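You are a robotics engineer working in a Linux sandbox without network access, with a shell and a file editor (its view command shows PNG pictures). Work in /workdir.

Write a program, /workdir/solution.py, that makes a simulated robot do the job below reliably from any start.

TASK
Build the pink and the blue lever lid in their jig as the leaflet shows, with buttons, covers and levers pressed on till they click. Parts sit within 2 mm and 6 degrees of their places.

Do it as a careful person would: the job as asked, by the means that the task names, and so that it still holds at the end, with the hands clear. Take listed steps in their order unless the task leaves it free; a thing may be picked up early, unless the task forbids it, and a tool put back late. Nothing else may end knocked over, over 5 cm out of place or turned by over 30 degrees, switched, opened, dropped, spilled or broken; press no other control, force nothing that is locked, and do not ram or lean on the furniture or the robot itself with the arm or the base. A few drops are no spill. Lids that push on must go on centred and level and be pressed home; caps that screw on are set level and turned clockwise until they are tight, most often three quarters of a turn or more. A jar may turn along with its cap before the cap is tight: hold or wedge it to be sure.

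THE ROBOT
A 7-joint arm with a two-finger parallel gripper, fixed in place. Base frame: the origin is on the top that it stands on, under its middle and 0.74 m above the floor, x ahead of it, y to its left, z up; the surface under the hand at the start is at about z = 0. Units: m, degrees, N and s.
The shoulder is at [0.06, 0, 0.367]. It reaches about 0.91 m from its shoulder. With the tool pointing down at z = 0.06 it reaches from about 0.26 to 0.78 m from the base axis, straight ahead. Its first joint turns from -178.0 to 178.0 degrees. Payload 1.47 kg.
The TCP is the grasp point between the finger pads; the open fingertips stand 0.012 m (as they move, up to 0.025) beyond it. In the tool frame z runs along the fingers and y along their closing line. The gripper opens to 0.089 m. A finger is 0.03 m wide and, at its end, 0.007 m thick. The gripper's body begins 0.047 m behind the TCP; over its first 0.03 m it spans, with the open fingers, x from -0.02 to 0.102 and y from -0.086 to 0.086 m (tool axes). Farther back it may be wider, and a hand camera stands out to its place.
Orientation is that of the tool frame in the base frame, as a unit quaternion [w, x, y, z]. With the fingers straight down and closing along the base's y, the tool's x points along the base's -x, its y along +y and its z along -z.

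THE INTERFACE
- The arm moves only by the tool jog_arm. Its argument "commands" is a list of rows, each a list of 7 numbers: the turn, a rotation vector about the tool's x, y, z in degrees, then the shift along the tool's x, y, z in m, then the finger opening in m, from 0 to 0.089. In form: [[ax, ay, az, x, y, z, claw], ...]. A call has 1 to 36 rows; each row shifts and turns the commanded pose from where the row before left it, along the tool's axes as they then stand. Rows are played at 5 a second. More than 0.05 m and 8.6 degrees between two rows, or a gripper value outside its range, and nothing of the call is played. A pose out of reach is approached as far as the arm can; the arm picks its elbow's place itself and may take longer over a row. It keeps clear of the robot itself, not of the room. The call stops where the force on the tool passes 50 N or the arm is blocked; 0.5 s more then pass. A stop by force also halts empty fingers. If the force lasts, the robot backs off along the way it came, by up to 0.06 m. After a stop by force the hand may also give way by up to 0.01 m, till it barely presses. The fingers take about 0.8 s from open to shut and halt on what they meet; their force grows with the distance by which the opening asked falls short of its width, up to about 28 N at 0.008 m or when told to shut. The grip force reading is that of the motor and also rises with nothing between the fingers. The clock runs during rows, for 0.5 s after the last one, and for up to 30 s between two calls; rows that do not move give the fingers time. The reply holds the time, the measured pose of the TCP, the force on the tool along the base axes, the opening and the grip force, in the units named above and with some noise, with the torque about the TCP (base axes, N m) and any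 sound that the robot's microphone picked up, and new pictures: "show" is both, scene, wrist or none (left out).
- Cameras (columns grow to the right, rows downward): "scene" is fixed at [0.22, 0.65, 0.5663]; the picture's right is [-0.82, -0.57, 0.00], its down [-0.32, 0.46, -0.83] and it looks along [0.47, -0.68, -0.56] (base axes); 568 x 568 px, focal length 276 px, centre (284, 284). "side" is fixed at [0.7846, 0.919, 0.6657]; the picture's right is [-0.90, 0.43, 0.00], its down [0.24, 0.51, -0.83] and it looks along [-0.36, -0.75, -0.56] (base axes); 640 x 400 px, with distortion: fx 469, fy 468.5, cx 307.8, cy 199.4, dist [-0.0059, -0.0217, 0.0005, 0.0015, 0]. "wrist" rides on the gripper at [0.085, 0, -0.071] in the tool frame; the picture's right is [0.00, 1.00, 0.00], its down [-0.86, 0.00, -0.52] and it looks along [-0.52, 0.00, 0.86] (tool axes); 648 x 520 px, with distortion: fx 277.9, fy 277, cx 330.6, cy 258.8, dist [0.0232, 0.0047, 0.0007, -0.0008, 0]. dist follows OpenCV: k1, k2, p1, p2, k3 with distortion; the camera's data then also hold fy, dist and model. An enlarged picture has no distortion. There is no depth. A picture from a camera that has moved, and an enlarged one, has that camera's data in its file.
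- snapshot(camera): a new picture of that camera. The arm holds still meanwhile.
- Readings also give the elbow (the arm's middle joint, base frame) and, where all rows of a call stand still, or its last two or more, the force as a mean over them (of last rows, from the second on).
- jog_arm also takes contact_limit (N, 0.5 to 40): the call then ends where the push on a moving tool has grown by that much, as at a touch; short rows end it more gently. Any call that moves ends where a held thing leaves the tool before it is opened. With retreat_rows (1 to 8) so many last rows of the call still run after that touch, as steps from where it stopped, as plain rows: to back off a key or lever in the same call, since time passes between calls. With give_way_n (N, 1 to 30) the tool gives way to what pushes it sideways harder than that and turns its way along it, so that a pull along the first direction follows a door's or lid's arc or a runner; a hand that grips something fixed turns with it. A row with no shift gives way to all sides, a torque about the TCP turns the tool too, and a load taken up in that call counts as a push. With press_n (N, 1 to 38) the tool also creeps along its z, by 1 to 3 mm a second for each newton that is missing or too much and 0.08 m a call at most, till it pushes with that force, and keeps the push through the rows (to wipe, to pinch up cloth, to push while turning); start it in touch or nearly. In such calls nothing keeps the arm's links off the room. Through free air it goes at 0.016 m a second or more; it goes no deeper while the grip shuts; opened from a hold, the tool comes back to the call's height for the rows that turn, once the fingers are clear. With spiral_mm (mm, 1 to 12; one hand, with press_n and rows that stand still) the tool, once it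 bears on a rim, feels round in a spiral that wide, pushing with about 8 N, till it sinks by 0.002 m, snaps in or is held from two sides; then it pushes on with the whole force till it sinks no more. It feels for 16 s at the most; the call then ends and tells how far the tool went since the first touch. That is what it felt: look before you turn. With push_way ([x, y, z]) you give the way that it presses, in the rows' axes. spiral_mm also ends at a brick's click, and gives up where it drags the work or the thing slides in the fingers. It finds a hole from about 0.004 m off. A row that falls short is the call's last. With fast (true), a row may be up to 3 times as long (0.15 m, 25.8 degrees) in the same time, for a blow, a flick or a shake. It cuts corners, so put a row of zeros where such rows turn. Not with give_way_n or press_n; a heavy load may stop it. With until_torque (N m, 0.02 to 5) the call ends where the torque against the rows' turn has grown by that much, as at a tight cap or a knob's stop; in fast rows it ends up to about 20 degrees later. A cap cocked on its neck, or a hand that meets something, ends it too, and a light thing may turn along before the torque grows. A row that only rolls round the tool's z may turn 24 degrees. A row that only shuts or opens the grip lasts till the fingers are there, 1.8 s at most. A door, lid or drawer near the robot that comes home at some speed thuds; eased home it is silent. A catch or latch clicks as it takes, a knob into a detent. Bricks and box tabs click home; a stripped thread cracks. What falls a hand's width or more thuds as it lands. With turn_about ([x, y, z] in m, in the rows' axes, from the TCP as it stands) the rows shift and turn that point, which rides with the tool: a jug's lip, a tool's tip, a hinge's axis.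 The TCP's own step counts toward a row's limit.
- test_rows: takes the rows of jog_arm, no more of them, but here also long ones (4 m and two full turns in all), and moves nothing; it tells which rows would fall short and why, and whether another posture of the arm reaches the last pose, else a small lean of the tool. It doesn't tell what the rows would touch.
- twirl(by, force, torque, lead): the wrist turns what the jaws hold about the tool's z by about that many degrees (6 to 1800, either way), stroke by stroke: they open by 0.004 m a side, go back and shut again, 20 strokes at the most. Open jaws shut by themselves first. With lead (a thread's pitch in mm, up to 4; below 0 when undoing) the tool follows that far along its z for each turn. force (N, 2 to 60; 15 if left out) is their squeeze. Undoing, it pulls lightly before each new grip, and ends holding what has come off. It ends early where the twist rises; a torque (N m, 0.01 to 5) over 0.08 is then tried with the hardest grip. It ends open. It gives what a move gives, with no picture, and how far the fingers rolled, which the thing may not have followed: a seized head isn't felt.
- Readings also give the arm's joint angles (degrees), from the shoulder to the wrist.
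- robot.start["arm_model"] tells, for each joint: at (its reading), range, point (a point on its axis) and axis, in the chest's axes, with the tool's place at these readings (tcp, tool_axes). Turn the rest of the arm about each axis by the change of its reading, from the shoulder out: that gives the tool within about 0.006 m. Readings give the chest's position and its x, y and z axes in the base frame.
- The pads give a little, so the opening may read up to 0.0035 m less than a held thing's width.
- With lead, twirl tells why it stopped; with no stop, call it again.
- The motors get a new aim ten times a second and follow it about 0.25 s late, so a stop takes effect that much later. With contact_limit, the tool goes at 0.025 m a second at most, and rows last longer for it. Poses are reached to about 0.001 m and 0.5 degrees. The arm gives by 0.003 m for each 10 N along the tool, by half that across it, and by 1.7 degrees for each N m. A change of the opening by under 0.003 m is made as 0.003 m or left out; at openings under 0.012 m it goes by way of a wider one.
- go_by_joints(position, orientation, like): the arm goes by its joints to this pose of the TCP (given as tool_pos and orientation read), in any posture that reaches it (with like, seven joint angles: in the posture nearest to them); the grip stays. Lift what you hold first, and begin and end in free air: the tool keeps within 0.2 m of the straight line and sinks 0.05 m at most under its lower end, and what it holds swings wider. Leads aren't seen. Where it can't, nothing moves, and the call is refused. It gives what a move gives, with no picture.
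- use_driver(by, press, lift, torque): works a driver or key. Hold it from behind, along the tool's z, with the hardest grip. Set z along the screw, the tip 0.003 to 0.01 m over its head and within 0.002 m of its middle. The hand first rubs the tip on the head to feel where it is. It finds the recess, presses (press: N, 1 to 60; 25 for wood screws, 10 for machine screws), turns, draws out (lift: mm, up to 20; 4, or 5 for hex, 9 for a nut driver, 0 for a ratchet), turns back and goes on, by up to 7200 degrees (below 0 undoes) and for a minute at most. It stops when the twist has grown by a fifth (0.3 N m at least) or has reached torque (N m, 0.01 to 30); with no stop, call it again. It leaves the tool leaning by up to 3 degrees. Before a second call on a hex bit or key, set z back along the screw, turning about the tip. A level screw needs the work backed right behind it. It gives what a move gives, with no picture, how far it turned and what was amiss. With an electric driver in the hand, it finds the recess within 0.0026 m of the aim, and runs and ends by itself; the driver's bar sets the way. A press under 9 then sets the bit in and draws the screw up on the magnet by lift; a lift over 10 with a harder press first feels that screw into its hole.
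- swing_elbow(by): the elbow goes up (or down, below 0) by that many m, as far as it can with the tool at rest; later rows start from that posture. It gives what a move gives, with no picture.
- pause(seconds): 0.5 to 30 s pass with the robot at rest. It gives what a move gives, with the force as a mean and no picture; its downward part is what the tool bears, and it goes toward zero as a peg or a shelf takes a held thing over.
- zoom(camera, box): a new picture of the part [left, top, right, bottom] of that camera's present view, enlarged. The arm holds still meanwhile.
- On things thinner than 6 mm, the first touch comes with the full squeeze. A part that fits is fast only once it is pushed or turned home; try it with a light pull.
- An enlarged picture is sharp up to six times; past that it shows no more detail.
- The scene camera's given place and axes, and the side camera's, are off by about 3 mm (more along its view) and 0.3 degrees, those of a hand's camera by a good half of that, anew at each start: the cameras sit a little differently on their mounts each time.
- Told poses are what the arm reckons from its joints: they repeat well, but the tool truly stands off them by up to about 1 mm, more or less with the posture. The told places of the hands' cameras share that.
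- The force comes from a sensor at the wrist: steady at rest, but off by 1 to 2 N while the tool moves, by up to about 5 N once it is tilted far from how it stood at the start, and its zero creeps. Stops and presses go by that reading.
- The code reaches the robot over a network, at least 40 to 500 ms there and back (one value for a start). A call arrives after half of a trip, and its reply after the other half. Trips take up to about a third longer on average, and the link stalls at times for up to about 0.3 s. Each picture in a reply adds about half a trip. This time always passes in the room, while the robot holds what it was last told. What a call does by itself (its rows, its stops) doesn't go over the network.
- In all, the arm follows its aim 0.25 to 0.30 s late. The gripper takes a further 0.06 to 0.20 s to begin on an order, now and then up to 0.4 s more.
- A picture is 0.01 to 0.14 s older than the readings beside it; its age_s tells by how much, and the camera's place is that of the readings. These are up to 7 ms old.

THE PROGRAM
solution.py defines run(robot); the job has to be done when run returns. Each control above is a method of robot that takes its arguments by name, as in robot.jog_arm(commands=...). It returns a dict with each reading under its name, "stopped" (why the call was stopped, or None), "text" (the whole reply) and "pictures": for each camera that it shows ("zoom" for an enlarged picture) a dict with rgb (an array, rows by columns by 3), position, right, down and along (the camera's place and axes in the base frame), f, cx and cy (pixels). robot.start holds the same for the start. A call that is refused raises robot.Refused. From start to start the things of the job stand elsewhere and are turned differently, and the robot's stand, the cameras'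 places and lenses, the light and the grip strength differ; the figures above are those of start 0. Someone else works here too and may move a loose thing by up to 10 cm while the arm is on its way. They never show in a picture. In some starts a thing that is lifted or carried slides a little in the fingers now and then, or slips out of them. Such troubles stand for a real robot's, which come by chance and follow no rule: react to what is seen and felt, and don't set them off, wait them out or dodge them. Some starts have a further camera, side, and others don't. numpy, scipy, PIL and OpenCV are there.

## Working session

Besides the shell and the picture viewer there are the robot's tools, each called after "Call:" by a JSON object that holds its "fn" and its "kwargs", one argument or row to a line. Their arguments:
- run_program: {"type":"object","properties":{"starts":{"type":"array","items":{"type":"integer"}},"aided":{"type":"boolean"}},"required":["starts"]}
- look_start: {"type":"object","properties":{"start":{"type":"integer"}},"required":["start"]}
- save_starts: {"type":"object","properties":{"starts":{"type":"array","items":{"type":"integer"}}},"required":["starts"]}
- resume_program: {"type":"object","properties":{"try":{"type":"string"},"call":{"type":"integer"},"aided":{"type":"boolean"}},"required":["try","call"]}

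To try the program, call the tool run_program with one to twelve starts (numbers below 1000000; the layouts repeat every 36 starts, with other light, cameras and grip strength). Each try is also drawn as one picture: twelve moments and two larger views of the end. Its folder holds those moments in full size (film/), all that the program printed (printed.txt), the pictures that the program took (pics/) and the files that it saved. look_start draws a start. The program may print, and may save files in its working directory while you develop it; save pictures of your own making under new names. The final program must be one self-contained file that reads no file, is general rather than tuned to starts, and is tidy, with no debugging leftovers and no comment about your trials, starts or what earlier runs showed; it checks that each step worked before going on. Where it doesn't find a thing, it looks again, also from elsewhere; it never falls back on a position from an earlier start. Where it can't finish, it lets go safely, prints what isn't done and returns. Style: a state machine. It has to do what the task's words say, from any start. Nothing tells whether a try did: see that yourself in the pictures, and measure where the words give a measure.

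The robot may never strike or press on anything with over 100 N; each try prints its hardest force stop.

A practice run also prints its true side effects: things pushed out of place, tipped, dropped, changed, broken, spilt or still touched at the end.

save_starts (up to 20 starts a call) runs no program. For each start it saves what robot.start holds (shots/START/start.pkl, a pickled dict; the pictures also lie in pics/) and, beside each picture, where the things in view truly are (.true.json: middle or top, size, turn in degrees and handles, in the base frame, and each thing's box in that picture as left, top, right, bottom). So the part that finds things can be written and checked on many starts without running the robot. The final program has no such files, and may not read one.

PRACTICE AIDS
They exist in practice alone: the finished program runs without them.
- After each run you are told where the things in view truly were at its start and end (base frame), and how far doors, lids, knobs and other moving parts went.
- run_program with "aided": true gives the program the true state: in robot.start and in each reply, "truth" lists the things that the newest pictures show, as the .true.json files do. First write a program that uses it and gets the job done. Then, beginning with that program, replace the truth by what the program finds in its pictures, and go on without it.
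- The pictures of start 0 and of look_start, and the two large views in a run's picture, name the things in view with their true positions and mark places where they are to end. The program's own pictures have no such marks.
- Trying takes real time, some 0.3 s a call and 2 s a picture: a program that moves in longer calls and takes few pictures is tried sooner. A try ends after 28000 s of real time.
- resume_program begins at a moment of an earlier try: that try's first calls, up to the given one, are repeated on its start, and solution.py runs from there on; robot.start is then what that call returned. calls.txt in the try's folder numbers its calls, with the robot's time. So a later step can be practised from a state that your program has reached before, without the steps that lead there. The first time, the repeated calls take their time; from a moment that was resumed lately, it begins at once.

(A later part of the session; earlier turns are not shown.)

```bash
cd /workdir/dev; cat src/e_finding.py src/f_moving.py
```

```text
# ----------------------------------------------------------------- finding

def find_leaflet(views):
    """Tries every place and heading for a sheet that is brighter than what lies round it."""
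    up = unit(np.array([0, -149, 266]))
    corners = [Y * 95 + X * x + up * s for x, s in ((-210, 0), (210, 0), (210, 305), (-210, 305))]
    border = strokes(zip(corners, np.roll(corners, -1, 0)), 50)
    outward = 16 * np.cross(border[:, 3:], np.cross(X, up))
    grid = np.array(list(product(range(-300, 900, 20), range(-800, 800, 20), [0])))
    places = grid[abs(norm(grid - PIVOT, axis=1) - 580) < 280]
    headings = np.arange(0, 360, 5)
    scores = np.zeros((len(headings), len(places)))
    for view in views:
        bright = cv2.blur(cv2.morphologyEx(view.rgb.min(-1), cv2.MORPH_CLOSE, np.ones((3, 3))), (3, 3)) / np.float32(80)
        for row, heading in zip(scores, headings):
            facing = (view.eye - places) @ compass(heading + 90) > 0
            probes = places[facing, None] + moved(turned(Z, heading), border[:, :3] + [outward, -outward])[:, None]
            if facing.any():
                outer, inner = (cv2.remap(bright, view.project(side).astype(np.float32), None, cv2.INTER_LINEAR,
                                          borderValue=np.nan) for side in probes)
                row[facing] += np.nan_to_num(np.clip(inner - outer, -1, 1)).mean(1)
    row, column = np.unravel_index(scores.argmax(), scores.shape)
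    away = (PIVOT - places[column]) @ compass(headings[row] + 90) < 0
    pose = frame(places[column], Z * (headings[row] + 180 * away))
    return fit(LEAFLET, pose, views, (12, 12, 0, 0, 0, 3))


def lying(shape, turn, heading, place):
    """The pose in which the shape, turned so, lies on the bench with its middle over the place."""
    pose = turned(Z, heading) @ frame(turn=turn)
    return frame([*(place - moved(pose, shape.middle))[:2], -moved(pose, shape.corners)[:, 2].min()]) @ pose


Match = namedtuple("Match", "pose area share shown")


class Patch:
    """The part of a view round one spot that is not bench top, at about a pixel to the millimetre."""

    def __init__(self, view, spot, clear, size):
        self.view = view
        rows, columns = np.nonzero(spot)
        self.place = view.on_level(np.array([columns.mean(), rows.mean()]), 8)
        self.zoom = min(1, 1.3 / view.scale(self.place), 200 / size / view.scale(self.place))
        self.unit = self.zoom * view.scale(self.place)
        rim = size * view.scale(self.place)
        self.corner = np.array([columns.min(), rows.min()]) - rim
        self.size = np.int32((np.array([np.ptp(columns), np.ptp(rows)]) + 2 * rim) * self.zoom)
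        self.clear, self.spot = self.cut(clear), self.cut(spot)
        self.covered = self.cut(view.covered) * self.clear

    def cut(self, picture):
        shift = np.c_[np.eye(2), -self.corner] * self.zoom
        return cv2.warpAffine(cv2.blur(np.float32(picture), (round(1 / self.zoom),) * 2), shift, tuple(self.size))

    def evidence(self, colour):
        """Above zero where a pixel speaks for a thing of this colour, below where it speaks against one."""
        return self.covered * (1.2 * self.cut(self.view.colours[colour]) + 0.8) - self.clear

    def match(self, shape, pose, evidence, slide=True):
        """The pose slid to where its silhouette gathers most evidence."""
        outlines = [(outline - self.corner) * self.zoom for outline in self.view.outlines(shape, pose)]
        low, high = np.floor(np.vstack(outlines).min(0)), np.ceil(np.vstack(outlines).max(0))
        if (high - low >= self.size - 1).any():
            return Match(pose, 0, 0, 0)
        mask = np.float32(painted([outline - low for outline in outlines], np.int32(high - low + 1)))
        sums = cv2.matchTemplate(evidence, mask, cv2.TM_CCORR)
        if slide:
            sums *= cv2.matchTemplate(self.spot, mask, cv2.TM_CCORR) > 0.3 * min(mask.sum(), self.spot.sum())
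            x, y = cv2.minMaxLoc(sums)[3]
            middle = moved(pose, shape.middle)
            pose = frame(self.view.on_level(self.view.project(middle) + ((x, y) - low) / self.zoom, middle[2]) - middle) @ pose
        else:
            x, y = np.int32(low.clip(0, np.array(sums.shape[::-1]) - 1))
        shown = (self.clear[y:y + mask.shape[0], x:x + mask.shape[1]] * mask).sum() / mask.sum()
        return Match(pose, sums[y, x] / self.unit ** 2, sums[y, x] / mask.sum() / max(shown, 0.5), shown)

    def guesses(self, kind):
        """For each way in which a kind can lie: its colour, the evidence for it and its matches, the best first."""
        colour = max(kind.colours, key=lambda name: (self.evidence(name) * self.spot).sum())
        evidence = self.evidence(colour)
        if (evidence.clip(0) * self.spot).sum() < 0.12 * (kind.shape.radius * self.unit) ** 2:
            return
        for turn in kind.lies:
            level = max(np.abs(turn)) in (0, 180)
            count = 1 if kind.is_round and level else 12 if kind.shape.radius < 12 else 36 if kind.name != "jig" else 72
            matches = [self.match(kind.shape, lying(kind.shape, turn, heading, self.place), evidence)
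                       for heading in np.arange(count) * 360 / count]
            yield colour, evidence, sorted(matches, key=lambda match: -match.area)


def support_of(shape, pose, view, screens, blur):
    """The share of the shape's visible edges that have an edge of the picture within the blur."""
    points, normals = sight_lines(view, shape, pose, screens)
    if len(points) < 5:
        return 0
    scale = view.scale(points)
    offsets, weights = view.edges_near(view.project(points), normals, 3 * blur * np.median(scale))
    return (weights * np.exp(-0.5 * (offsets / scale[:, None] / blur) ** 2)).max(1).mean()


def explain(patch, kinds, screens):
    """The thing that accounts best for the patch, or None."""
    view, ranked = patch.view, [(0, None)]
    guesses = [(kind, *guess) for kind in kinds for guess in patch.guesses(kind)]
    most = max([matches[0].area for *_, matches in guesses if matches[0].share > 0.3], default=0)
    for kind, colour, evidence, matches in guesses:
        least = max(0.75 * most, 0.8 * matches[0].area, 1)
        poses = [match.pose for match in matches if match.area > least and match.share > 0.3]
        poses.sort(key=lambda pose: -support_of(kind.shape, pose, view, screens, 1.2))
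        for pose in poses[:1 if kind.is_round else 3]:
            turn = 0 if len(matches) == 1 else 8 if kind.shape.radius < 100 else 3
            loose = kind.name == "lever"
            found = fit(kind.shape, pose, [view], (1.5, 1.5, 5 * loose, 2 * loose, 6 * loose, turn), screens,
                        axes=turned(Z, heading_of(pose[:3, 0])))
            match = patch.match(kind.shape, found.pose, evidence, slide=False)
            if match.share > 0.35 and found.support > 0.15:
                weight = min(view.scale(patch.place), 4) * match.shown ** 3
                merit = match.area / most + found.support + 0.12 * (tilt_of(found.pose) < 40)
                ranked.append((merit, Thing(kind.name, kind.shape, found.pose, colour=colour, weight=weight)))
                ranked[-1][1].info = (round(match.area), round(float(match.share), 2), round(float(match.shown), 2), round(float(found.support), 2))  #dbg
    return max(ranked, key=lambda pair: pair[0])[1]


def bench_pixels(view, screens, bench):
    """The pixels that look at the bench top past the screens."""
    pixels = np.stack(np.meshgrid(*map(np.arange, view.size)), -1)
    on_bench = BENCH.distance(moved(inverse(bench), view.on_level(pixels, 0))) < 0
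    hidden = cv2.dilate(np.uint8(view.silhouette([*view.screens, *screens], 1.5)), disc(1.5 * view.bench_scale))
    return on_bench & (hidden == 0)


def sightings(view, kinds, screens, clear):
    """The things of these kinds that lie in the clear pixels, and the places of doubtful spots."""
    scale = view.bench_scale
    left = cv2.morphologyEx(np.uint8((view.covered > 0.5) & clear), cv2.MORPH_CLOSE, disc(scale))
    radii = [kind.shape.radius for kind in kinds]
    things, doubts = [], []
    while True:
        left = cv2.morphologyEx(left, cv2.MORPH_OPEN, disc(1.3 * scale))
        count, labels, stats, _ = cv2.connectedComponentsWithStats(left)
        if count < 2 or stats[1:, 4].max() < (0.8 * min(radii) * scale) ** 2:
            return things, doubts
        spot = labels == 1 + stats[1:, 4].argmax()
        patch = Patch(view, spot, clear, 1.5 * max(radii))
        thing = explain(patch, kinds, [*screens, *things])
        taken = view.silhouette([thing], 1) if thing else spot
        if not (taken & spot).any():
            thing, taken = None, spot
        if thing and view.frames(thing.corners).mean() > 0.9:
            things.append(thing)
        else:
            doubts.append(thing.middle if thing else patch.place)
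        clear = clear & ~taken
        left[taken] = 0


def label_contrast(jig, views):
    """By how much the label at the jig's +x is redder than the other one."""
    lines = [moved(jig, spaced((x - 23, 46, 12), (x + 23, 46, 12), 2)) for x in (55, -55)]
    pink, blue = (np.median([cv2.remap(view.tones[..., 0], np.float32([view.project(line)]), None, cv2.INTER_LINEAR)
                             for view in views]) for line in lines)
    return pink - blue


def tint_of(view, thing):
    """How bright and creamy a pale thing looks against the bench."""
    _, bright, blue = np.median(view.contrasts[view.silhouette([thing])], 0)
    return bright - 10 * blue
# ------------------------------------------------------------------ moving

class Trouble(Exception):
    """A step did not go as it should."""


class NoWay(Trouble):
    """There is no free way to a pose; nothing has moved."""


class Room:
    """The things that are known to be there: those that stay, and those that lie loose on the bench."""

    def __init__(self):
        self.table = Thing("table", TABLE, SAME, 0)
        self.stand = Thing("stand", STAND, SAME, 4)
        self.fixed = [self.table, self.stand, Thing("pole", POLE, frame((-100, 163, 0)), 5)]
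        self.loose = []

    def named(self, name):
        return [thing for thing in self.loose if thing.name == name]

    def screens(self, *but):
        return [thing for thing in self.fixed if thing not in but and thing.name not in ("table", "walls")]

    def clearance(self, balls, but=()):
        """How far the balls are from the things, beyond their margins; 40 at most."""
        points, radii = balls[:, :3], balls[:, 3]
        middle = points.mean(0)
        reach = (norm(points - middle, axis=1) + radii).max()
        least = 40
        for thing in self.fixed + self.loose:
            limit = thing.shape.radius + thing.margin + least
            if thing not in but and norm(thing.middle - middle) < limit + reach:
                local = moved(inverse(thing.pose), points)
                near = thing.shape.bounds.distance(local) - radii < thing.margin + least
                if near.any():
                    least = min(least, (thing.shape.distance(local[near]) - radii[near]).min() - thing.margin)
        return least


class Pilot:
    """Plans and makes the moves that keep clear of the room. The load is a thing whose pose is that in the hand."""
    CRUISE = 12
    TOP = 330

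    def __init__(self, arm, room):
        self.arm, self.room = arm, room
        self.load = None

    def hand_clearance(self, pose, gap, but=(), load=None):
        balls = hand_balls(round(gap))
        if load:
            balls = np.vstack([balls, np.c_[load.corners, np.zeros(len(load.shape.corners))]])
        return self.room.clearance(np.c_[moved(pose, balls[:, :3]), balls[:, 3]], but)

    def arm_clearance(self, joints):
        return self.room.clearance(self.arm.chain.balls(joints), [self.room.stand])

    def reaches(self, *poses):
        postures = (self.arm.chain.plain(pose) for pose in poses)
        return all(joints is not None and abs(joints[6]) < 162 and self.arm_clearance(joints) > 3 for joints in postures)

    def passable(self, postures, gap):
        """Whether the way is free; toward its ends the hand may come closer than while cruising."""
        poses = [self.arm.chain.forward(joints)[0] for joints in postures]
        gone = np.r_[0, np.cumsum(norm(np.diff(place_of(np.array(poses)), axis=0), axis=1))]
        first, last = (self.hand_clearance(pose, gap, load=self.load) - 1.5 for pose in (poses[0], poses[-1]))
        needs = np.minimum(self.CRUISE, np.minimum(first + 0.1 * gone, last + 0.1 * (gone[-1] - gone)))
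        least = min(0, self.arm_clearance(postures[0]) - 3)
        return (all(self.hand_clearance(pose, gap, load=self.load) >= need for pose, need in zip(poses, needs))
                and all(self.arm_clearance(joints) >= least for joints in postures))

    def route(self, goal, gap):
        """The lowest way to the goal, as poses that lead up, postures that lead across and poses that lead down."""
        chain, aim = self.arm.chain, self.arm.aim
        ends = polar(aim), polar(goal)
        if (abs(ends[1] - ends[0]) < [10, 120, 120, 20, 20, 45]).all():
            postures = chain.follow([aim, *line(aim, goal, 12)], self.arm.joints)
            if postures and self.passable(postures, gap):
                return line(aim, goal), [], []
        level = max(ends[0][2], ends[1][2], 75)
        heights = [*sorted({min(level + rise, max(level, self.TOP)) for rise in (0, 30, 70, 130, 330)}), 150]
        for height, (near, far), upright in product(heights, ((0, 999), (300, 580), (390, 400), (280, 290)), (False, True)):
            first, last = (from_polar(azimuth, np.clip(radius, near, far), height, *np.array(lean) * (not upright), spin)
                           for azimuth, radius, _, *lean, spin in ends)
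            up = chain.follow([aim, *sweep(aim, first, 18)], self.arm.joints)
            posture = chain.plain(last) if up else None
            down = posture is not None and chain.follow(sweep(last, goal, 18), posture)
            if down and self.passable(up + between(up[-1], posture) + down, gap):
                across = np.linspace(up[-1], posture, 2 + int(abs(posture - up[-1])[0] / 70))[1:]
                return sweep(aim, first), across, sweep(last, goal)
        raise NoWay("there is no free way for the arm")

    def travel(self, goal, claw=None):
        """Goes to the goal, with the fingers at this opening."""
        arm = self.arm
        up, across, down = self.route(goal, max(arm.gap, claw or 0))
        up = [] if claw in (None, arm.claw) and agree(arm.aim, up[-1], 1, 1) else up
        arrived = arm.play(up, claw) and all(arm.take_posture(joints) for joints in across)
        if not (arrived and (agree(arm.aim, goal, 1, 1) or arm.play(down))):
            raise Trouble(f"the arm {arm.stopped}")
        arm.trim()

    def try_travel(self, goal, claw=None):
        """Goes to the goal if there is a way, and tells whether there was."""
        try:
            if not self.reaches(goal):
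                return False
            self.travel(goal, claw)
        except NoWay:
            return False
        return True


class Eye:
    """The hand's camera."""

    def __init__(self, robot, arm):
        self.robot, self.arm = robot, arm
        self.plain = View(robot.start["pictures"]["wrist"])
        self.mount = inverse(arm.pose) @ self.plain.pose

    def preview(self, pose):
        """The plain view's geometry with the hand in this pose."""
        self.plain.pose = pose @ self.mount
        return self.plain

    def take(self, window):
        """An enlarged picture of the window, taken at rest."""
        self.arm.rest()
        picture = self.robot.zoom(camera="wrist", box=[int(side) for side in window])["pictures"]["zoom"]
        hand = Thing("hand", hand_shape(round(self.arm.gap)), self.arm.pose)
        view = View(picture, self.arm.pose @ self.mount, [hand])
        keep(view, self.arm)  #dbg
        return view

    def look(self, points):
        """A picture that just holds the points."""
        plain = self.preview(self.arm.pose)
        pixels = plain.project(points.reshape(-1, 3))
        size = plain.size * np.clip((np.ptp(pixels, axis=0) / plain.size).max(), 1 / 6, 0.98)
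        corner = np.clip((pixels.min(0) + pixels.max(0) - size) / 2, 1, plain.size - size - 1)
        return self.take([*corner, *(corner + size)])

    def look_round(self, place, radius):
        return self.look(place + radius * compass(np.arange(0, 360, 30)))
```

```bash
cd /workdir/dev; cat src/g_scouting.py src/h_holding.py
```

```text
# ---------------------------------------------------------------- scouting

Outlook = namedtuple("Outlook", "pose window shown")
SURE = 0.5  # the weight from which a sighting is trusted


class Scout:
    """Looks over the bench and keeps the room's list of loose things up to date."""
    WINDOWS = {300: (168, 20, 492, 280), 210: (116, 2, 544, 345)}  # by the hand's height

    def __init__(self, pilot, eye, leaflet):
        self.pilot, self.room, self.eye, self.leaflet = pilot, pilot.room, eye, leaflet
        self.kinds = [JIG_KIND]
        grid = moved(leaflet.pose, np.array(list(product(range(-570, 571, 30), range(-70, 621, 30), [0]))))
        free = (LEAFLET.distance(moved(inverse(leaflet.pose), grid)) > 12) & (STAND.distance(grid + 85 * Z) > 0)
        self.spots = grid[free & (norm(grid - PIVOT, axis=1) < 850)]
        self.outlooks = list(self.find_outlooks())

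    def find_outlooks(self):
        azimuths = heading_of(self.spots.mean(0) - PIVOT) + np.arange(-105, 106, 15)
        for azimuth, radius, height, spin in product(azimuths, (230, 300, 380, 470, 560, 650), self.WINDOWS,
                                                     (0, -80, 80, -150, 150)):
            pose, window = from_polar(azimuth, radius, height, 0, 0, spin), self.WINDOWS[height]
            view = self.eye.preview(pose)
            pixels = view.project(self.spots)
            shown = ((pixels > np.add(window[:2], 14)) & (pixels < (window[2] - 14, min(window[3] - 14, 290)))).all(1)
            if shown.any() and self.pilot.hand_clearance(pose, OPEN) > 12:
                shown[shown] = view.shows(self.spots[shown] + 4 * Z, self.room.screens())
                yield Outlook(pose, window, shown)

    def search(self, found, focus=None):
        """Looks from one outlook after another till found() holds, and tells whether it does.

        Without a focus, where the search is to begin, it covers the whole bench in any case.
        """
        weights = np.ones(len(self.spots))
        if focus is not None:
            weights = 0.03 + np.exp(-norm((self.spots - focus)[:, :2], axis=1) / 90)
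        outlooks, pictures, checked = list(self.outlooks), 0, []
        while outlooks and pictures < 24:
            here = polar(self.pilot.arm.aim)
            efforts = 1 + abs(np.array([polar(outlook.pose) for outlook in outlooks]) - here) @ [0.01, 0, 0, 0, 0, 0.001]
            gains = np.array([weights[outlook.shown].sum() for outlook in outlooks])
            if found() and (focus is not None or gains.max() < 25):
                break
            outlook = outlooks.pop((gains / efforts).argmax())
            if not self.pilot.try_travel(outlook.pose, OPEN):
                continue
            pictures += 1
            _, doubts = self.register(self.eye.take(outlook.window))
            weights[outlook.shown] *= 0.02
            for doubt in doubts[:3]:
                known = any(thing.stands_over(doubt) and thing.weight > SURE for thing in self.room.loose)
                if not found() and not known and sum(norm(doubt - place) < 25 for place in checked) < 2:
                    checked.append(doubt)
                    self.register(self.eye.look_round(doubt, 40 + max(kind.shape.radius for kind in self.kinds)))
        return found()

    def visit(self, place):
        """Goes to the nearest outlook that shows the place."""
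        spot = norm(self.spots - place, axis=1).argmin()
        poses = [outlook.pose for outlook in self.outlooks if outlook.shown[spot]]
        poses.sort(key=lambda pose: norm(self.eye.preview(pose).eye - place))
        if not any(self.pilot.try_travel(pose, OPEN) for pose in poses):
            raise NoWay("there is no place to look at it from")

    def register(self, view):
        """Takes in what the view shows; gives the things seen and the doubtful places."""
        found = fit(LEAFLET, self.leaflet.pose, [view], (4, 4, 0, 0, 0, 0.8), self.room.screens(self.leaflet))
        if found.seen * view.bench_scale > 500 and found.support > 0.5:
            self.leaflet.pose, self.leaflet.margin = found.pose, 2
        screens = self.room.screens()
        clear = bench_pixels(view, screens, self.leaflet.pose)
        things, doubts = sightings(view, self.kinds, screens, clear)
        known = [old for old in self.room.loose if not self.is_gone(old, view, clear)]
        fresh = []
        for thing in things:
            same = [old for old in known if (old.name == "rest") == (thing.name == "rest")
                    and (old.stands_over(thing.middle) or thing.stands_over(old.middle))]
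            if thing.name == "lever":
                thing.tints = [tint_of(view, thing), *(tint for old in same for tint in old.tints)]
            if all(thing.weight > 0.7 * old.weight for old in same):
                known = [old for old in known if old not in same]
                fresh.append(thing)
        self.room.loose = known + fresh
        note('  seen', *(f'{t.name} {t.colour} {show(t.pose)} {t.info} w{t.weight:.1f}{"" if t in fresh else " (old)"};' for t in things), 'doubts', *(d[:2].round() for d in doubts))  #dbg
        return things, doubts

    def examine(self, part):
        """The part as a close look from here shows it, or None."""
        self.room.loose.remove(part)
        view = self.eye.look_round(part.middle, part.shape.radius + 38)
        things = [thing for thing in self.register(view)[0] if thing in self.room.loose
                  and (thing.name, thing.colour) == (part.name, part.colour)]
        found = min(things, key=lambda thing: norm(thing.middle - part.middle), default=None)
        if found:
            found.examined, found.tints = True, found.tints + part.tints * found.stands_over(part.middle)
            if found.name == "lever":
                self.look_again(found, view)
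        return found

    def look_again(self, part, view):
        """Settles a part's height and tilt with a second view from the side."""
        start = self.pilot.arm.aim
        poses = [backed(start, back) @ frame(Y * side) for back in (10, 40) for side in (70, -70, 45, -45)]
        if not any(self.pilot.hand_clearance(pose, self.pilot.arm.gap) > 10 and self.pilot.try_travel(pose) for pose in poses):
            return
        views = [view, self.eye.look_round(part.middle, part.shape.radius + 25)]
        ray = view.eye - part.middle
        fits = [fit(part.shape, frame(ray / ray[2] * (height - part.middle[2])) @ part.pose, views, (3, 3, 3, 6, 8, 3),
                    self.room.screens(), axes=turned(Z, heading_of(part.pose[:3, 0]))) for height in (5, 11, 18)]
        note('  stereo', *(f'{show(f.pose)} {f.support:.2f};' for f in fits))  #dbg
        part.pose = max(fits, key=lambda found: found.support).pose
        self.pilot.travel(start)

    @staticmethod
    def is_gone(thing, view, clear):
        """Whether the view shows bare bench where the thing was."""
        if not view.frames(thing.corners).all():
            return False
        pixels = view.silhouette([thing])
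        return clear[pixels].mean() > 0.7 and view.covered[pixels & clear].mean() < 0.15
# ----------------------------------------------------------------- holding

# Where the pads take a part, its width there, how far the fingertips reach below that point, and the headings of
# the closing line, all in the part's axes. A part is built in with its first grip; the other is for turning it over.
Grip = namedtuple("Grip", "centre width reach headings")
ALL_ROUND = range(0, 360, 10)
GRIPS = {"valve": [Grip(34 * Z, 7, 10, ALL_ROUND)],
         "seal": [Grip(7.5 * Z, 14, 3, ALL_ROUND), Grip(1.5 * Z, 34, 3, ALL_ROUND)],
         "stopper": [Grip(18 * Z, 51, 6, ALL_ROUND)],
         "spring": [Grip(10 * Z, 12.5, 4, ALL_ROUND)],
         "button": [Grip(5.5 * Z, 14, 3, ALL_ROUND)],
         "cover": [Grip(15 * Z, 60, 5, [heading for heading in ALL_ROUND if 40 < heading % 180 < 140])],
         "lever": [Grip(4.6 * Z - 27 * X, 17.8, 2.2, (90, 270)), Grip(2 * Z, 65.8, 5, (0, 180))]}
HOVER = 60

# The hand's pose on the part, the part's pose in the hand, and the opening with which the fingers come down.
Hold = namedtuple("Hold", "pose held grip opening cost")


def hand_turn(heading, lean):
    """The hand pointing down with its closing line along the heading; a lean above zero lifts the camera."""
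    return turned(Z, heading + 90) @ turned(X, 180) @ turned(Y, lean)


def hand_at(point, heading, lean, gap, reach):
    """The pose in which the pads meet at the point, with their lowest corner so far below it."""
    sine, cosine = np.sin(np.radians(abs(lean))), np.cos(np.radians(lean))
    inset = min(15, reach / 2 / sine) if lean else 15
    pad = (np.sign(lean) * (inset - 15), 0, fingertip(gap) - (reach - inset * sine) / cosine)
    return frame(point) @ hand_turn(heading, lean) @ frame(np.negative(pad))


def askew(held):
    """By how much a part's axis is off that of the hand."""
    return 180 - tilt_of(held)


class Planner:
    """Chooses how to take parts and how to put them down."""
    LEANS = (0, 14, -14, 28, -28, 40, 50, 56)

    def __init__(self, pilot):
        self.pilot, self.room = pilot, pilot.room

    def wrist_effort(self, pose):
        """The cost of turning the hand from where it is to this pose, and of coming near the end of its spin."""
        spin, aim = spin_of(pose), self.pilot.arm.aim
        return abs(spin - spin_of(aim)) / 90 + abs(pose[2, 0] - aim[2, 0]) + max(0, abs(spin) - 120) / 40

    def rough_holds(self, part, shunned):
        """The ways to take the part, heeding nothing else in the room."""
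        for grip in GRIPS[part.name]:
            centre = moved(part.pose, grip.centre)
            for axis in compass(np.array(grip.headings)) @ part.pose[:3, :3].T:
                if abs(axis[2]) > (0.13 if KINDS[part.name].is_round else 0.55):
                    continue
                levelled = frame(centre, swing(axis, unit(axis * (1, 1, 0)))) @ frame(-centre) @ part.pose
                for lean, (spare, rise) in product(self.LEANS, ((14, 0), (7, 0), (7, 2))):
                    pose = hand_at(centre + Z * rise, heading_of(axis), lean, grip.width, min(grip.reach, centre[2] - 2))
                    if norm(moved(pose, WRIST) - SHOULDER) > 722:
                        continue
                    held = inverse(pose) @ levelled
                    cost = (0.1 * abs(lean) + 0.2 * askew(held) + (14 - spare) / 3 + rise + self.wrist_effort(pose)
                            + 8 * (grip is not GRIPS[part.name][0]) + 10 * sum(agree(pose, bad, 25, 25) for bad in shunned))
                    yield Hold(pose, held, grip, grip.width + spare, cost)

    def clearance(self, hold, part, but):
        """The least clearance of the hand on its way down to the part."""
        pads = moved(inverse(hold.held), hand_balls(round(hold.opening))[:, :3])
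        fingers = moved(inverse(hold.held), hand_balls(round(hold.grip.width) + 3)[:, :3])
        if min(part.shape.distance(pads).min(), part.shape.distance(fingers).min()) < 0.3:
            return -1
        but = [part, self.room.table, *but]
        least = self.pilot.hand_clearance(hold.pose, hold.grip.width, but)
        for back in (0, 20, 40, HOVER):
            if least > 0:
                least = min(least, self.pilot.hand_clearance(backed(hold.pose, back), hold.opening, but))
        return least

    def holds(self, part, shunned=(), but=()):
        """The free holds within the arm's reach, the best first. A tight fit adds to a hold's cost."""
        rough, waiting = sorted(self.rough_holds(part, shunned), key=lambda hold: -hold.cost), []
        while rough or waiting:
            if waiting and not (rough and rough[-1].cost < waiting[-1].cost):
                hold = waiting.pop()
                if self.pilot.reaches(hold.pose, backed(hold.pose, HOVER)):
                    yield hold
            else:
                hold = rough.pop()
                clearance = self.clearance(hold, part, but)
                if clearance > 0:
                    waiting.append(hold._replace(cost=hold.cost + max(0, 6 - clearance)))
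                    waiting.sort(key=lambda hold: -hold.cost)

    def placing(self, name, held, seat):
        """The part's pose, turned about its axis if it is round, in which the hand can bring it to its seat, or None."""
        gap = GRIPS[name][0].width + 7
        seats = [seat @ turned(Z, spin) for spin in (ALL_ROUND if KINDS[name].is_round else [0])]
        for seat in sorted(seats, key=lambda seat: self.wrist_effort(seat @ inverse(held))):
            poses = [raised(seat @ inverse(held), by) for by in (1, 25, 55)]
            if all(self.pilot.hand_clearance(pose, gap) > 0 for pose in poses) and self.pilot.reaches(poses[0], poses[-1]):
                return seat
        return None

    def plan(self, part, seat, shunned):
        """A hold, and whether it lets the part go straight to its seat; else it has to be set down and taken anew."""
        best = None
        for hold in self.holds(part, shunned):
            best = best or hold
            if seat is None or hold.cost > best.cost + 6:
                break
            if hold.grip is GRIPS[part.name][0] and askew(hold.held) < 17 and self.placing(part.name, hold.held, seat) is not None:
                return hold, True
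        return best, False

    def blocker(self, part):
        """A loose part without which this one could be taken, or None."""
        near = [thing for thing in self.room.loose if thing is not part and thing.name in GRIPS
                and norm(thing.middle - part.middle) < 150]
        near.sort(key=lambda thing: norm(thing.middle - part.middle))
        return next((thing for thing in near if next(self.holds(part, but=[thing]), None)), None)

    def restings(self, load, opening, spots):
        """Poses that stand the load on a free spot, as upright as the hand can turn it."""
        lean = np.clip(np.degrees(np.arctan2(load.pose[0, 2], -load.pose[2, 2])), -35, 50)
        spots = spots[abs(norm(spots - PIVOT, axis=1) - 450) < 150]
        for spot in sorted(spots, key=lambda spot: norm(spot - place_of(self.pilot.arm.aim))):
            if self.room.clearance(np.array([[*(spot + 10 * Z), load.shape.radius + 40]]), [self.room.table]) > 0:
                for spin in sorted((-90, 90, -45, 45), key=lambda spin: (-abs(spin), abs(spin - spin_of(self.pilot.arm.aim)))):
                    turn = hand_turn(heading_of(spot - PIVOT) + spin - 90, lean)
                    low = min(moved(turn, load.corners)[:, 2].min(), moved(turn, hand_balls(round(opening))[:, :3])[:, 2].min() - 1)
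                    pose = frame((spot - moved(turn, load.middle)) * (1, 1, 0) - Z * low) @ turn
                    if (all(self.pilot.hand_clearance(backed(pose, back), opening, [self.room.table]) > 8 for back in (0, HOVER))
                            and self.pilot.reaches(pose, backed(pose, HOVER))):
                        yield pose
```

```bash
cd /workdir/dev; cat src/i_job.py; cat lg.sh; cat stat.py; cat dv.py
```

```text
# --------------------------------------------------------------------- job

# The heights are those of the part's origin over the bench: where it sits in the end, where it is looked at in the
# hand, where it is still free, the most that counts as in, and the lowest that the hand takes it. The part is lined up
# with its base. A part that clicks is pressed at a point of its top.
Stage = namedtuple("Stage", "part base seat hover free inside lowest force pressed_at")
STAGES = (Stage("valve", "jig", 12, 42, 30, 15.5, 9, 6, None),
          Stage("seal", "valve", 16.3, 72, 62, 22, 14, 6, None),
          Stage("stopper", "jig", 20, 72, 62, 23, 17, 6, None),
          Stage("spring", "stopper", 33.3, 72, 64, 45, 39, 4, None),
          Stage("button", "stopper", 50, 72, 62, 54.5, 47, 5, (0, 0, 11)),
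          Stage("cover", "stopper", 38.5, 72, 52, 42, 36, 6, (0, 0, 26.8)),
          Stage("lever", "cover", 61.2, 82, 73.5, 63.8, 59, 2, (29, 0, 3.6)))
NESTS = {"pink": 55, "blue": -55}
LEVER_SHIFT = -20.1


class Job:
    """The state machine. Each state does its share and gives the next state, or raises a Trouble."""
    PATIENCE = 7

    def __init__(self, robot):
        self.robot = robot
        self.arm, self.room = Arm(robot), Room()
        self.pilot, self.eye = Pilot(self.arm, self.room), Eye(robot, self.arm)
        self.planner = Planner(self.pilot)
        self.steps = list(product(STAGES, NESTS))
        self.built = {colour: {} for colour in NESTS}
        self.scout = self.jig = self.part = self.hold = self.last_place = None
        self.direct = False
        self.troubles, self.shunned, self.clicks_before = 0, [], 0

    def run(self, state):
        while state:
            note('STATE', state.__name__, *((self.stage.part, self.colour) if self.steps else ()), '%.0f s' % (_tm.time() - _T0), 'call', self.robot.n)  #dbg
            snap(self, state)  #dbg
            try:
                state = state()
            except (Trouble, self.robot.Refused) as trouble:
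                print(f"{self.step_name}: {trouble}")
                note('TROUBLE', trouble)  #dbg
                self.troubles += 1
                state = self.recover if self.troubles < self.PATIENCE else self.give_up

    # What the present step is about

    @property
    def stage(self):
        return self.steps[0][0]

    @property
    def colour(self):
        return self.steps[0][1]

    @property
    def step_name(self):
        return f"{self.stage.part} of the {self.colour} lid" if self.steps else "last look"

    @property
    def base(self):
        return self.built[self.colour].get(self.stage.base, self.jig)

    def seat(self):
        """Where the part belongs. The nest's x is the way of the cover's pointer, away from the labels."""
        nest = self.jig.pose @ frame(X * NESTS[self.colour], Z * -90)
        place = place_of(nest if self.base is self.jig else self.base.pose) * (1, 1, 0) + Z * self.stage.seat
        if self.stage.part == "lever":
            return frame(place, Z * heading_of(self.base.pose[:3, 0])) @ frame(X * LEVER_SHIFT)
        return frame(place, Z * heading_of(nest[:3, 0]))

    def all_found(self):
        def label(name, colour):
            return name, colour if colour in KINDS[name].colours else KINDS[name].colours[0]
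        needed = Counter(label(stage.part, colour) for stage, colour in self.steps)
        return not needed - Counter((thing.name, thing.colour) for thing in self.room.loose if thing.weight > SURE)

    def candidates(self, least=0):
        """The loose parts of at least this weight that would do for the present step. The pink lid has the darker lever."""
        parts = [part for part in self.room.named(self.stage.part) if part.weight > least]
        if self.stage.part == "lever":
            wanted = 2 if self.colour == "pink" else 1
            parts = sorted(parts, key=lambda lever: -lever.weight)[:wanted]
            return [min(parts, key=lambda lever: np.mean(lever.tints))] if len(parts) == wanted else []
        parts = [part for part in parts if part.colour == self.colour or part.colour not in NESTS]
        return sorted(parts, key=lambda part: norm(part.middle - self.jig.middle))

    def goal(self):
        """The part's pose at the end of the hand's way; from there it drops to its seat."""
        return raised(self.seat(), max(0, self.stage.lowest - self.stage.seat))

    def is_holding(self):
        return self.pilot.load is not None and -3.8 < self.arm.gap - self.hold.grip.width < 2

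    # Getting to know the room

    def find_bench(self):
        found = find_leaflet([View(picture) for picture in self.robot.start["pictures"].values()])
        note('leaflet', show(found.pose), found.support)  #dbg
        leaflet = Thing("leaflet", LEAFLET, found.pose, 8)
        self.room.fixed += [leaflet, Thing("walls", WALLS, found.pose, 10)]
        self.scout = Scout(self.pilot, self.eye, leaflet)
        return self.find_jig

    def find_jig(self):
        """Finds the jig, and from looks at it from several sides also how the camera sits on the hand."""
        self.room.loose = []
        if not self.scout.search(lambda: self.room.named("jig"), self.scout.spots.mean(0)):
            raise Trouble("the jig is nowhere to be seen")
        jig = max(self.room.loose, key=lambda thing: thing.weight)
        views, side = [], np.sign(spin_of(self.arm.aim)) or 1
        for spin in (side * 110, 0, side * -110):
            turn = hand_turn(heading_of(jig.middle - PIVOT) + spin - 90, 0)
            self.pilot.travel(frame(jig.middle + 170 * Z) @ turn @ frame(-20 * X), OPEN)
            views.append(self.eye.look(jig.corners + 8 * CUBE[:, None]))
        pose = max((jig.pose, jig.pose @ frame(10 * Y, 180 * Z)), key=lambda pose: label_contrast(pose, views))
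        mounts = [view.pose for view in views]
        found = fit(JIG, pose, views, (4, 4, 0, 0, 0, 2), mount_spread=(2, 2, 3, 0.25, 0.25, 0.25))
        note('jig', show(found.pose), found.support, label_contrast(found.pose, views), show(inverse(mounts[0]) @ views[0].pose))  #dbg
        if found.support < 0.3 or label_contrast(found.pose, views) < 0.1:
            raise Trouble("that is not the jig")
        self.eye.mount = self.eye.mount @ inverse(mounts[0]) @ views[0].pose
        self.jig = Thing("jig", JIG, found.pose, 0.8)
        self.room.fixed.append(self.jig)
        self.room.loose, self.scout.kinds = [], list(KINDS.values())
        return self.survey

    def survey(self):
        self.scout.search(self.all_found)
        return self.choose

    # Taking a part

    def choose(self):
        """Picks the part for this step, or else what is in its way."""
        if not self.candidates(SURE):
            self.scout.search(lambda: self.candidates(SURE), self.last_place)
        parts = self.candidates(SURE) or self.candidates()
        if not parts:
            self.troubles += 2
            raise Trouble("it is nowhere to be seen")
        if any(self.plan(part) for part in parts):
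            return self.approach
        self.part = next((part for part in parts if not part.examined), None)
        if self.part:
            return self.inspect
        if any(self.plan(self.planner.blocker(part)) for part in parts):
            return self.approach
        self.last_place, self.shunned = parts[0].middle, []
        self.room.loose.remove(parts[0])
        raise Trouble("the hand cannot get at it")

    def plan(self, part):
        """Chooses a hold on the part, and tells whether there is one."""
        if part is None:
            return False
        self.part = part
        self.hold, self.direct = self.planner.plan(part, self.goal() if part in self.candidates() else None, self.shunned)
        if self.hold:  #dbg
            note('plan', self.part.name, show(self.part.pose), polar(self.hold.pose), 'open', self.hold.opening, 'cost %.1f' % self.hold.cost, self.direct)  #dbg
        return self.hold is not None

    def inspect(self):
        """Takes a closer look at a part that seems to be out of the hand's reach."""
        self.last_place = self.part.middle
        self.scout.visit(self.part.middle)
        if self.scout.examine(self.part) is None:
            raise Trouble("it is no longer where it was")
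        return self.choose

    def approach(self):
        """Hovers over the part and looks at it, till the hand stands right for what it sees."""
        for _ in range(5):
            self.pilot.travel(backed(self.hold.pose, HOVER), self.hold.opening)
            self.last_place = self.part.middle
            part = self.scout.examine(self.part)
            if part is None:
                self.shunned.append(self.hold.pose)
                raise Trouble("it is no longer where it was")
            if not self.plan(part):
                return self.choose
            if agree(self.arm.aim, backed(self.hold.pose, HOVER), 14, 16):
                return self.grasp
        raise Trouble("it looks different from each side")

    def grasp(self):
        arm, hold, part = self.arm, self.hold, self.part
        self.pilot.travel(backed(hold.pose, HOVER), hold.opening)
        if arm.feel(hold.pose, 5, 6) and norm(place_of(arm.pose - hold.pose)) > 1.5:
            self.shunned.append(hold.pose)
            arm.go(backed(arm.aim, HOVER))
            raise Trouble("the fingers met something on their way down")
        arm.grip(0)
        held = inverse(arm.pose) @ hold.pose @ hold.held
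        self.pilot.load = replace(part, pose=frame(Y * (hold.held - held)[1, 3]) @ held, examined=False)
        note('grasped', arm.gap, show(inverse(hold.pose) @ arm.pose))  #dbg
        if not self.is_holding():
            self.pilot.load = None
            self.shunned.append(hold.pose)
            arm.grip(hold.opening)
            arm.go(backed(arm.aim, HOVER))
            raise Trouble("the fingers did not close on it")
        self.room.loose.remove(part)
        if not arm.go(backed(hold.pose, HOVER)):
            raise Trouble(f"the arm {arm.stopped}")
        return self.carry if self.direct else self.set_down

    def set_down(self):
        """Stands the held part on a free spot of the bench, from where it can be taken in a better way."""
        arm, load, opening = self.arm, self.pilot.load, self.hold.grip.width + 12
        pose = next(self.planner.restings(load, opening, self.scout.spots), None)
        if pose is None:
            raise Trouble("there is no room to set it down")
        self.pilot.travel(backed(pose, 40))
        arm.feel(backed(pose, -2), 3, 6)
        if not self.is_holding():
            raise Trouble("it slipped out of the fingers")
        arm.grip(opening)
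        load.pose, self.pilot.load = arm.pose @ load.pose, None
        self.last_place = load.middle
        self.room.loose.append(load)
        arm.go(backed(arm.aim, HOVER))
        self.scout.examine(load)
        return self.choose

    # Building it in

    def carry(self):
        load = self.pilot.load
        seat = self.planner.placing(load.name, load.pose, self.goal())
        if seat is None:
            return self.set_down
        self.pilot.travel(raised(seat, self.stage.hover - seat[2, 3]) @ inverse(load.pose))
        return self.insert

    def line_up(self):
        """Measures the held part and its base in one picture. Gives the hand's pose that seats the part."""
        arm, load, base = self.arm, self.pilot.load, self.base
        held = Thing(load.name, load.shape, arm.pose @ load.pose)
        nest = place_of(self.seat()) * (1, 1, 0) + 33 * compass(np.arange(0, 360, 30))
        around = (held.corners + 4 * CUBE[:, None]).reshape(-1, 3)
        view = self.eye.look(np.vstack([around, nest + 20 * Z, nest + Z * self.stage.seat]))
        if not self.is_holding():
            raise Trouble("it slipped out of the fingers")
        flat = not KINDS[load.name].is_round
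        pivot = self.hold.grip.centre
        spread = np.array([1, 0.4, 1, 0.5, 2, 0.7 * flat]) * (0.4 if load.name == "spring" else 1)
        found = fit(load.shape, held.pose, [view], spread, axes=arm.pose, pivot=pivot)
        wide = fit(load.shape, held.pose, [view], (3, 0.4, 4, 0.5, 8, 0.7 * flat), axes=arm.pose, pivot=pivot)
        note('held', *(f'{(moved(inverse(arm.pose) @ f.pose, pivot) - moved(load.pose, pivot)).round(1)} {turn_of(inverse(arm.pose) @ f.pose @ inverse(load.pose))} {f.support:.2f};' for f in (found, wide)))  #dbg
        found = wide if wide.support > found.support + 0.06 and load.name != "spring" else found
        held.pose, load.pose = found.pose, inverse(arm.pose) @ found.pose
        turn = 1.5 * (base.name == "cover")
        seen = fit(base.shape, base.pose, [view], (0.8, 0.8, 0, 0, 0, turn), [held, *self.room.screens(base)])
        note('base', base.name, (place_of(seen.pose) - place_of(base.pose)).round(1), turn_of(inverse(base.pose) @ seen.pose), '%.2f' % seen.support)  #dbg
        if seen.support > 0.25:
            base.pose = seen.pose
        seat = self.seat()
        if not flat:
            seat = frame(place_of(seat), swing(held.pose[:3, 2], Z)) @ frame(turn=turn_of(held.pose))
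        return seat @ inverse(load.pose)

    def insert(self):
        """Lowers the part by feel; where it stalls on a rim, it is tried a little to the side."""
        arm, stage = self.arm, self.stage
        if stage.part == "lever":
            shifts = [(0, y, 0) for y in (0, 0, 0.6, -0.6, 1.1, -1.1)] + [(-1, y, 0) for y in (0, 0.6, -0.6, 1.2, -1.2)]
        else:
            shifts = [0 * X, 0 * X, *1.1 * compass(np.arange(0, 720, 144))][:2 if stage.part == "spring" else None]
        self.clicks_before = arm.clicks
        for number, shift in enumerate(shifts):
            goal = self.line_up()
            goal = frame(self.seat()[:3, :3] @ shift) @ goal
            start = raised(goal, stage.free - stage.seat)
            if not arm.go(start):
                raise Trouble(f"the arm {arm.stopped}")
            arm.centre(start, 0.3 if stage.part == "lever" else 0.5)
            arm.feel(raised(arm.aim, stage.lowest - stage.free), stage.force)
            height = (arm.pose @ self.pilot.load.pose)[2, 3]
            note('insert', number, 'height %.1f' % height, 'off', show(inverse(self.seat()) @ arm.pose @ self.pilot.load.pose)[:3])  #dbg
            if not self.is_holding():
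                raise Trouble("it slipped out of the fingers")
            if height < stage.inside:
                return self.release
            arm.go(raised(start, 2))
        raise Trouble("it does not go in")

    def release(self):
        """Lets go, and sees whether the part sits in its place."""
        arm, load, stage = self.arm, self.pilot.load, self.stage
        arm.grip(self.hold.grip.width + 7)
        self.pilot.load = None
        arm.go(raised(arm.aim, 50))
        seat = self.seat()
        self.part = Thing(load.name, load.shape, seat, 0.8, load.colour)
        self.last_place = self.part.middle
        view = self.eye.look(self.part.corners + 12 * CUBE[:, None])
        flat = not KINDS[load.name].is_round
        tip = 4 if load.name == "lever" else 0.5
        found = fit(load.shape, seat, [view], (1, 1, 0.5, 0.5, tip, 2 * flat), self.room.screens(), axes=seat)
        note('seated', show(inverse(seat) @ found.pose), '%.2f %d' % found[1:])  #dbg
        if found.support < 0.15:
            raise Trouble("it is not in its place")
        self.part.pose = frame(place_of(found.pose) * (1, 1, 0) + Z * stage.seat, Z * heading_of(found.pose[:3, 0]))
        self.built[self.colour][load.name] = self.part
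        self.room.fixed.append(self.part)
        return self.press if stage.pressed_at and arm.clicks == self.clicks_before else self.next_step

    def press(self):
        """Presses with the shut fingers, harder and harder, till the part clicks."""
        arm, part = self.arm, self.part
        headings = ALL_ROUND if KINDS[part.name].is_round else heading_of(part.pose[:3, 0]) + np.array([0, 180])
        poses = [hand_at(moved(part.pose, self.stage.pressed_at), heading, 0, 0, 0) for heading in headings]
        touch = min((pose for pose in poses if abs(spin_of(pose)) < 150), key=self.planner.wrist_effort)
        self.pilot.travel(raised(touch, 20), 0)
        arm.centre(touch, 0.8)
        idle = arm.force[2]
        arm.feel(raised(arm.aim, -26), 3)
        for _ in range(16):
            if arm.clicks > self.clicks_before or arm.force[2] - idle > 45 or not arm.play([raised(arm.aim, -1.3)]):
                break
        note('pressed', arm.clicks - self.clicks_before, 'force %.1f' % (arm.force[2] - idle), show(inverse(touch) @ arm.pose)[:3])  #dbg
        arm.go(raised(touch, 35))
        if arm.clicks == self.clicks_before:
            raise Trouble("it did not click")
        return self.next_step

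    def next_step(self):
        self.steps.pop(0)
        self.troubles, self.shunned = 0, []
        return self.choose if self.steps else self.finish

    # Ending, and getting out of trouble

    def finish(self):
        self.pilot.travel(raised(self.arm.aim, 100), OPEN)
        self.eye.look(self.jig.corners + 40 * Z)  #dbg
        print("Both lids are built.")

    def recover(self):
        """Finds out how things stand and goes on from there."""
        arm = self.arm
        arm.rest()
        if self.jig is None:
            return self.find_jig if self.scout else self.find_bench
        if not self.steps:
            return self.finish
        if self.stage.part in self.built[self.colour]:
            return self.press
        if self.is_holding():
            return self.set_down
        if self.pilot.load:
            self.pilot.load, self.last_place = None, place_of(arm.pose)
        return self.choose

    def give_up(self):
        """Puts down what the hand holds, draws the hand clear and tells what is left."""
        try:
            if self.is_holding():
                self.set_down()
            self.pilot.travel(raised(self.arm.aim, 60))
        except (Trouble, self.robot.Refused) as trouble:
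            print(f"Letting go: {trouble}")
        print("Not done:", ", ".join(f"{stage.part} of the {colour} lid" for stage, colour in self.steps))


def run(robot):
    job = Job(robot)
    job.run(job.find_bench)
#!/bin/bash
# lg.sh run from to [width]
grep -v '^   t' /workdir/runs/$1/log.txt | awk -v a="$2" -v b="$3" '$0~a{f=1} $0~b{if(f&&n++>0||f&&$0!~a)exit} f' | sed -e 's/  */ /g' -e 's/\[ /[/g' | awk '/^ view/{v=$2;next} {if(v){printf "v%s ",v;v=""} print}' | cut -c1-${4:-170}
import sys,re,glob,collections
for d in sorted(sum((glob.glob(f'/workdir/runs/{a}*') for a in sys.argv[1:]),[])):
    out=collections.OrderedDict(); cur=None
    for l in open(d+'/log.txt'):
        w=l.split()
        if l.startswith('STATE') and len(w)>4:
            cur=out.setdefault(w[2]+' '+w[3][0],[])
            if w[1] in('set_down','inspect'): cur.append(w[1].upper())
        elif l.startswith('grasped'): cur.append('g%.1f'%float(w[1]))
        elif l.startswith('insert'): cur.append(w[3])
        elif l.startswith('seated'): cur.append('s'+w[-2])
        elif l.startswith('pressed'): cur.append('p%s/%s'%(w[1],w[3]))
        elif l.startswith('TROUBLE'): cur.append('!'+' '.join(w[1:])[:28]+'!')
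    print(d.split('/')[-1],' | '.join(k+': '+' '.join(v) for k,v in out.items() if v))
import json,glob,sys,pickle,time,os
_src=''.join(open(f).read() for f in sorted(glob.glob('/workdir/dev/src/*.py')))
exec(compile(_src,'/tmp/all.py','exec')); open('/tmp/all.py','w').write(_src)
np.set_printoptions(precision=2,suppress=True,linewidth=200)
def picture(f):
    j=json.load(open(f.replace('.png','.json'))); j['rgb']=cv2.imread(f)[...,::-1].copy()
    return j
def load(f,mount=SAME):
    v=View(picture(f)); v.told=v.pose; v.pose=v.pose@mount; return v
def overlay(view,items,sc=1.0,text=None,col=(0,255,0)):
    im=cv2.resize(view.rgb[...,::-1],None,fx=sc,fy=sc,interpolation=cv2.INTER_AREA if sc<1 else cv2.INTER_CUBIC).copy()
    items=[t if isinstance(t,Thing) else Thing('',*t) for t in items]
    for k,t in enumerate(items):
        P,n=sight_lines(view,t.shape,t.pose,[it for j,it in enumerate(items) if j!=k])
        for u in view.project(P): cv2.circle(im,tuple(int(a) for a in ((u+.5)*sc-.5)*16),9,col,-1,cv2.LINE_AA,4)
    if text: cv2.putText(im,str(text),(3,14),0,.5,(0,255,255),1,cv2.LINE_AA)
    return im
def sheet(ims,cols=3,out='/tmp/a.png'):
    h=max(i.shape[0] for i in ims); w=max(i.shape[1] for i in ims); cols=min(cols,len(ims))
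    S=np.zeros((h*((len(ims)+cols-1)//cols),w*cols,3),np.uint8)
    for k,i in enumerate(ims): S[k//cols*h:k//cols*h+i.shape[0],k%cols*w:k%cols*w+i.shape[1]]=i
    cv2.imwrite(out,S)
def show(T): return np.r_[place_of(T),turn_of(T)].round(2)
CAM=np.eye(4); CAM[:3,:3]=Rotation.from_matrix(np.array([[0,1,0],[-0.8563,0,-0.5165],[-0.5165,0,0.8563]]).T).as_matrix(); CAM[:3,3]=(85,0,-71)
def hand_of(v): return v.told@inverse(CAM)
def trace(*a): pass
def start(i): return pickle.load(open(f'/workdir/shots/{i}/start.pkl','rb'))
class Dummy:
    class Refused(Exception): pass
    def __init__(s,i): s.start=start(i)
def saved(f):
    d=pickle.load(open(f.replace('.png','.pkl'),'rb')); d['rgb']=cv2.imread(f)[...,::-1].copy()
    v=View(d,d['pose'],[Thing('hand',hand_shape(round(d['gap'])),d['hand'])]); v.hand=d['hand']; v.gap=d['gap']; v.name=f; return v
```

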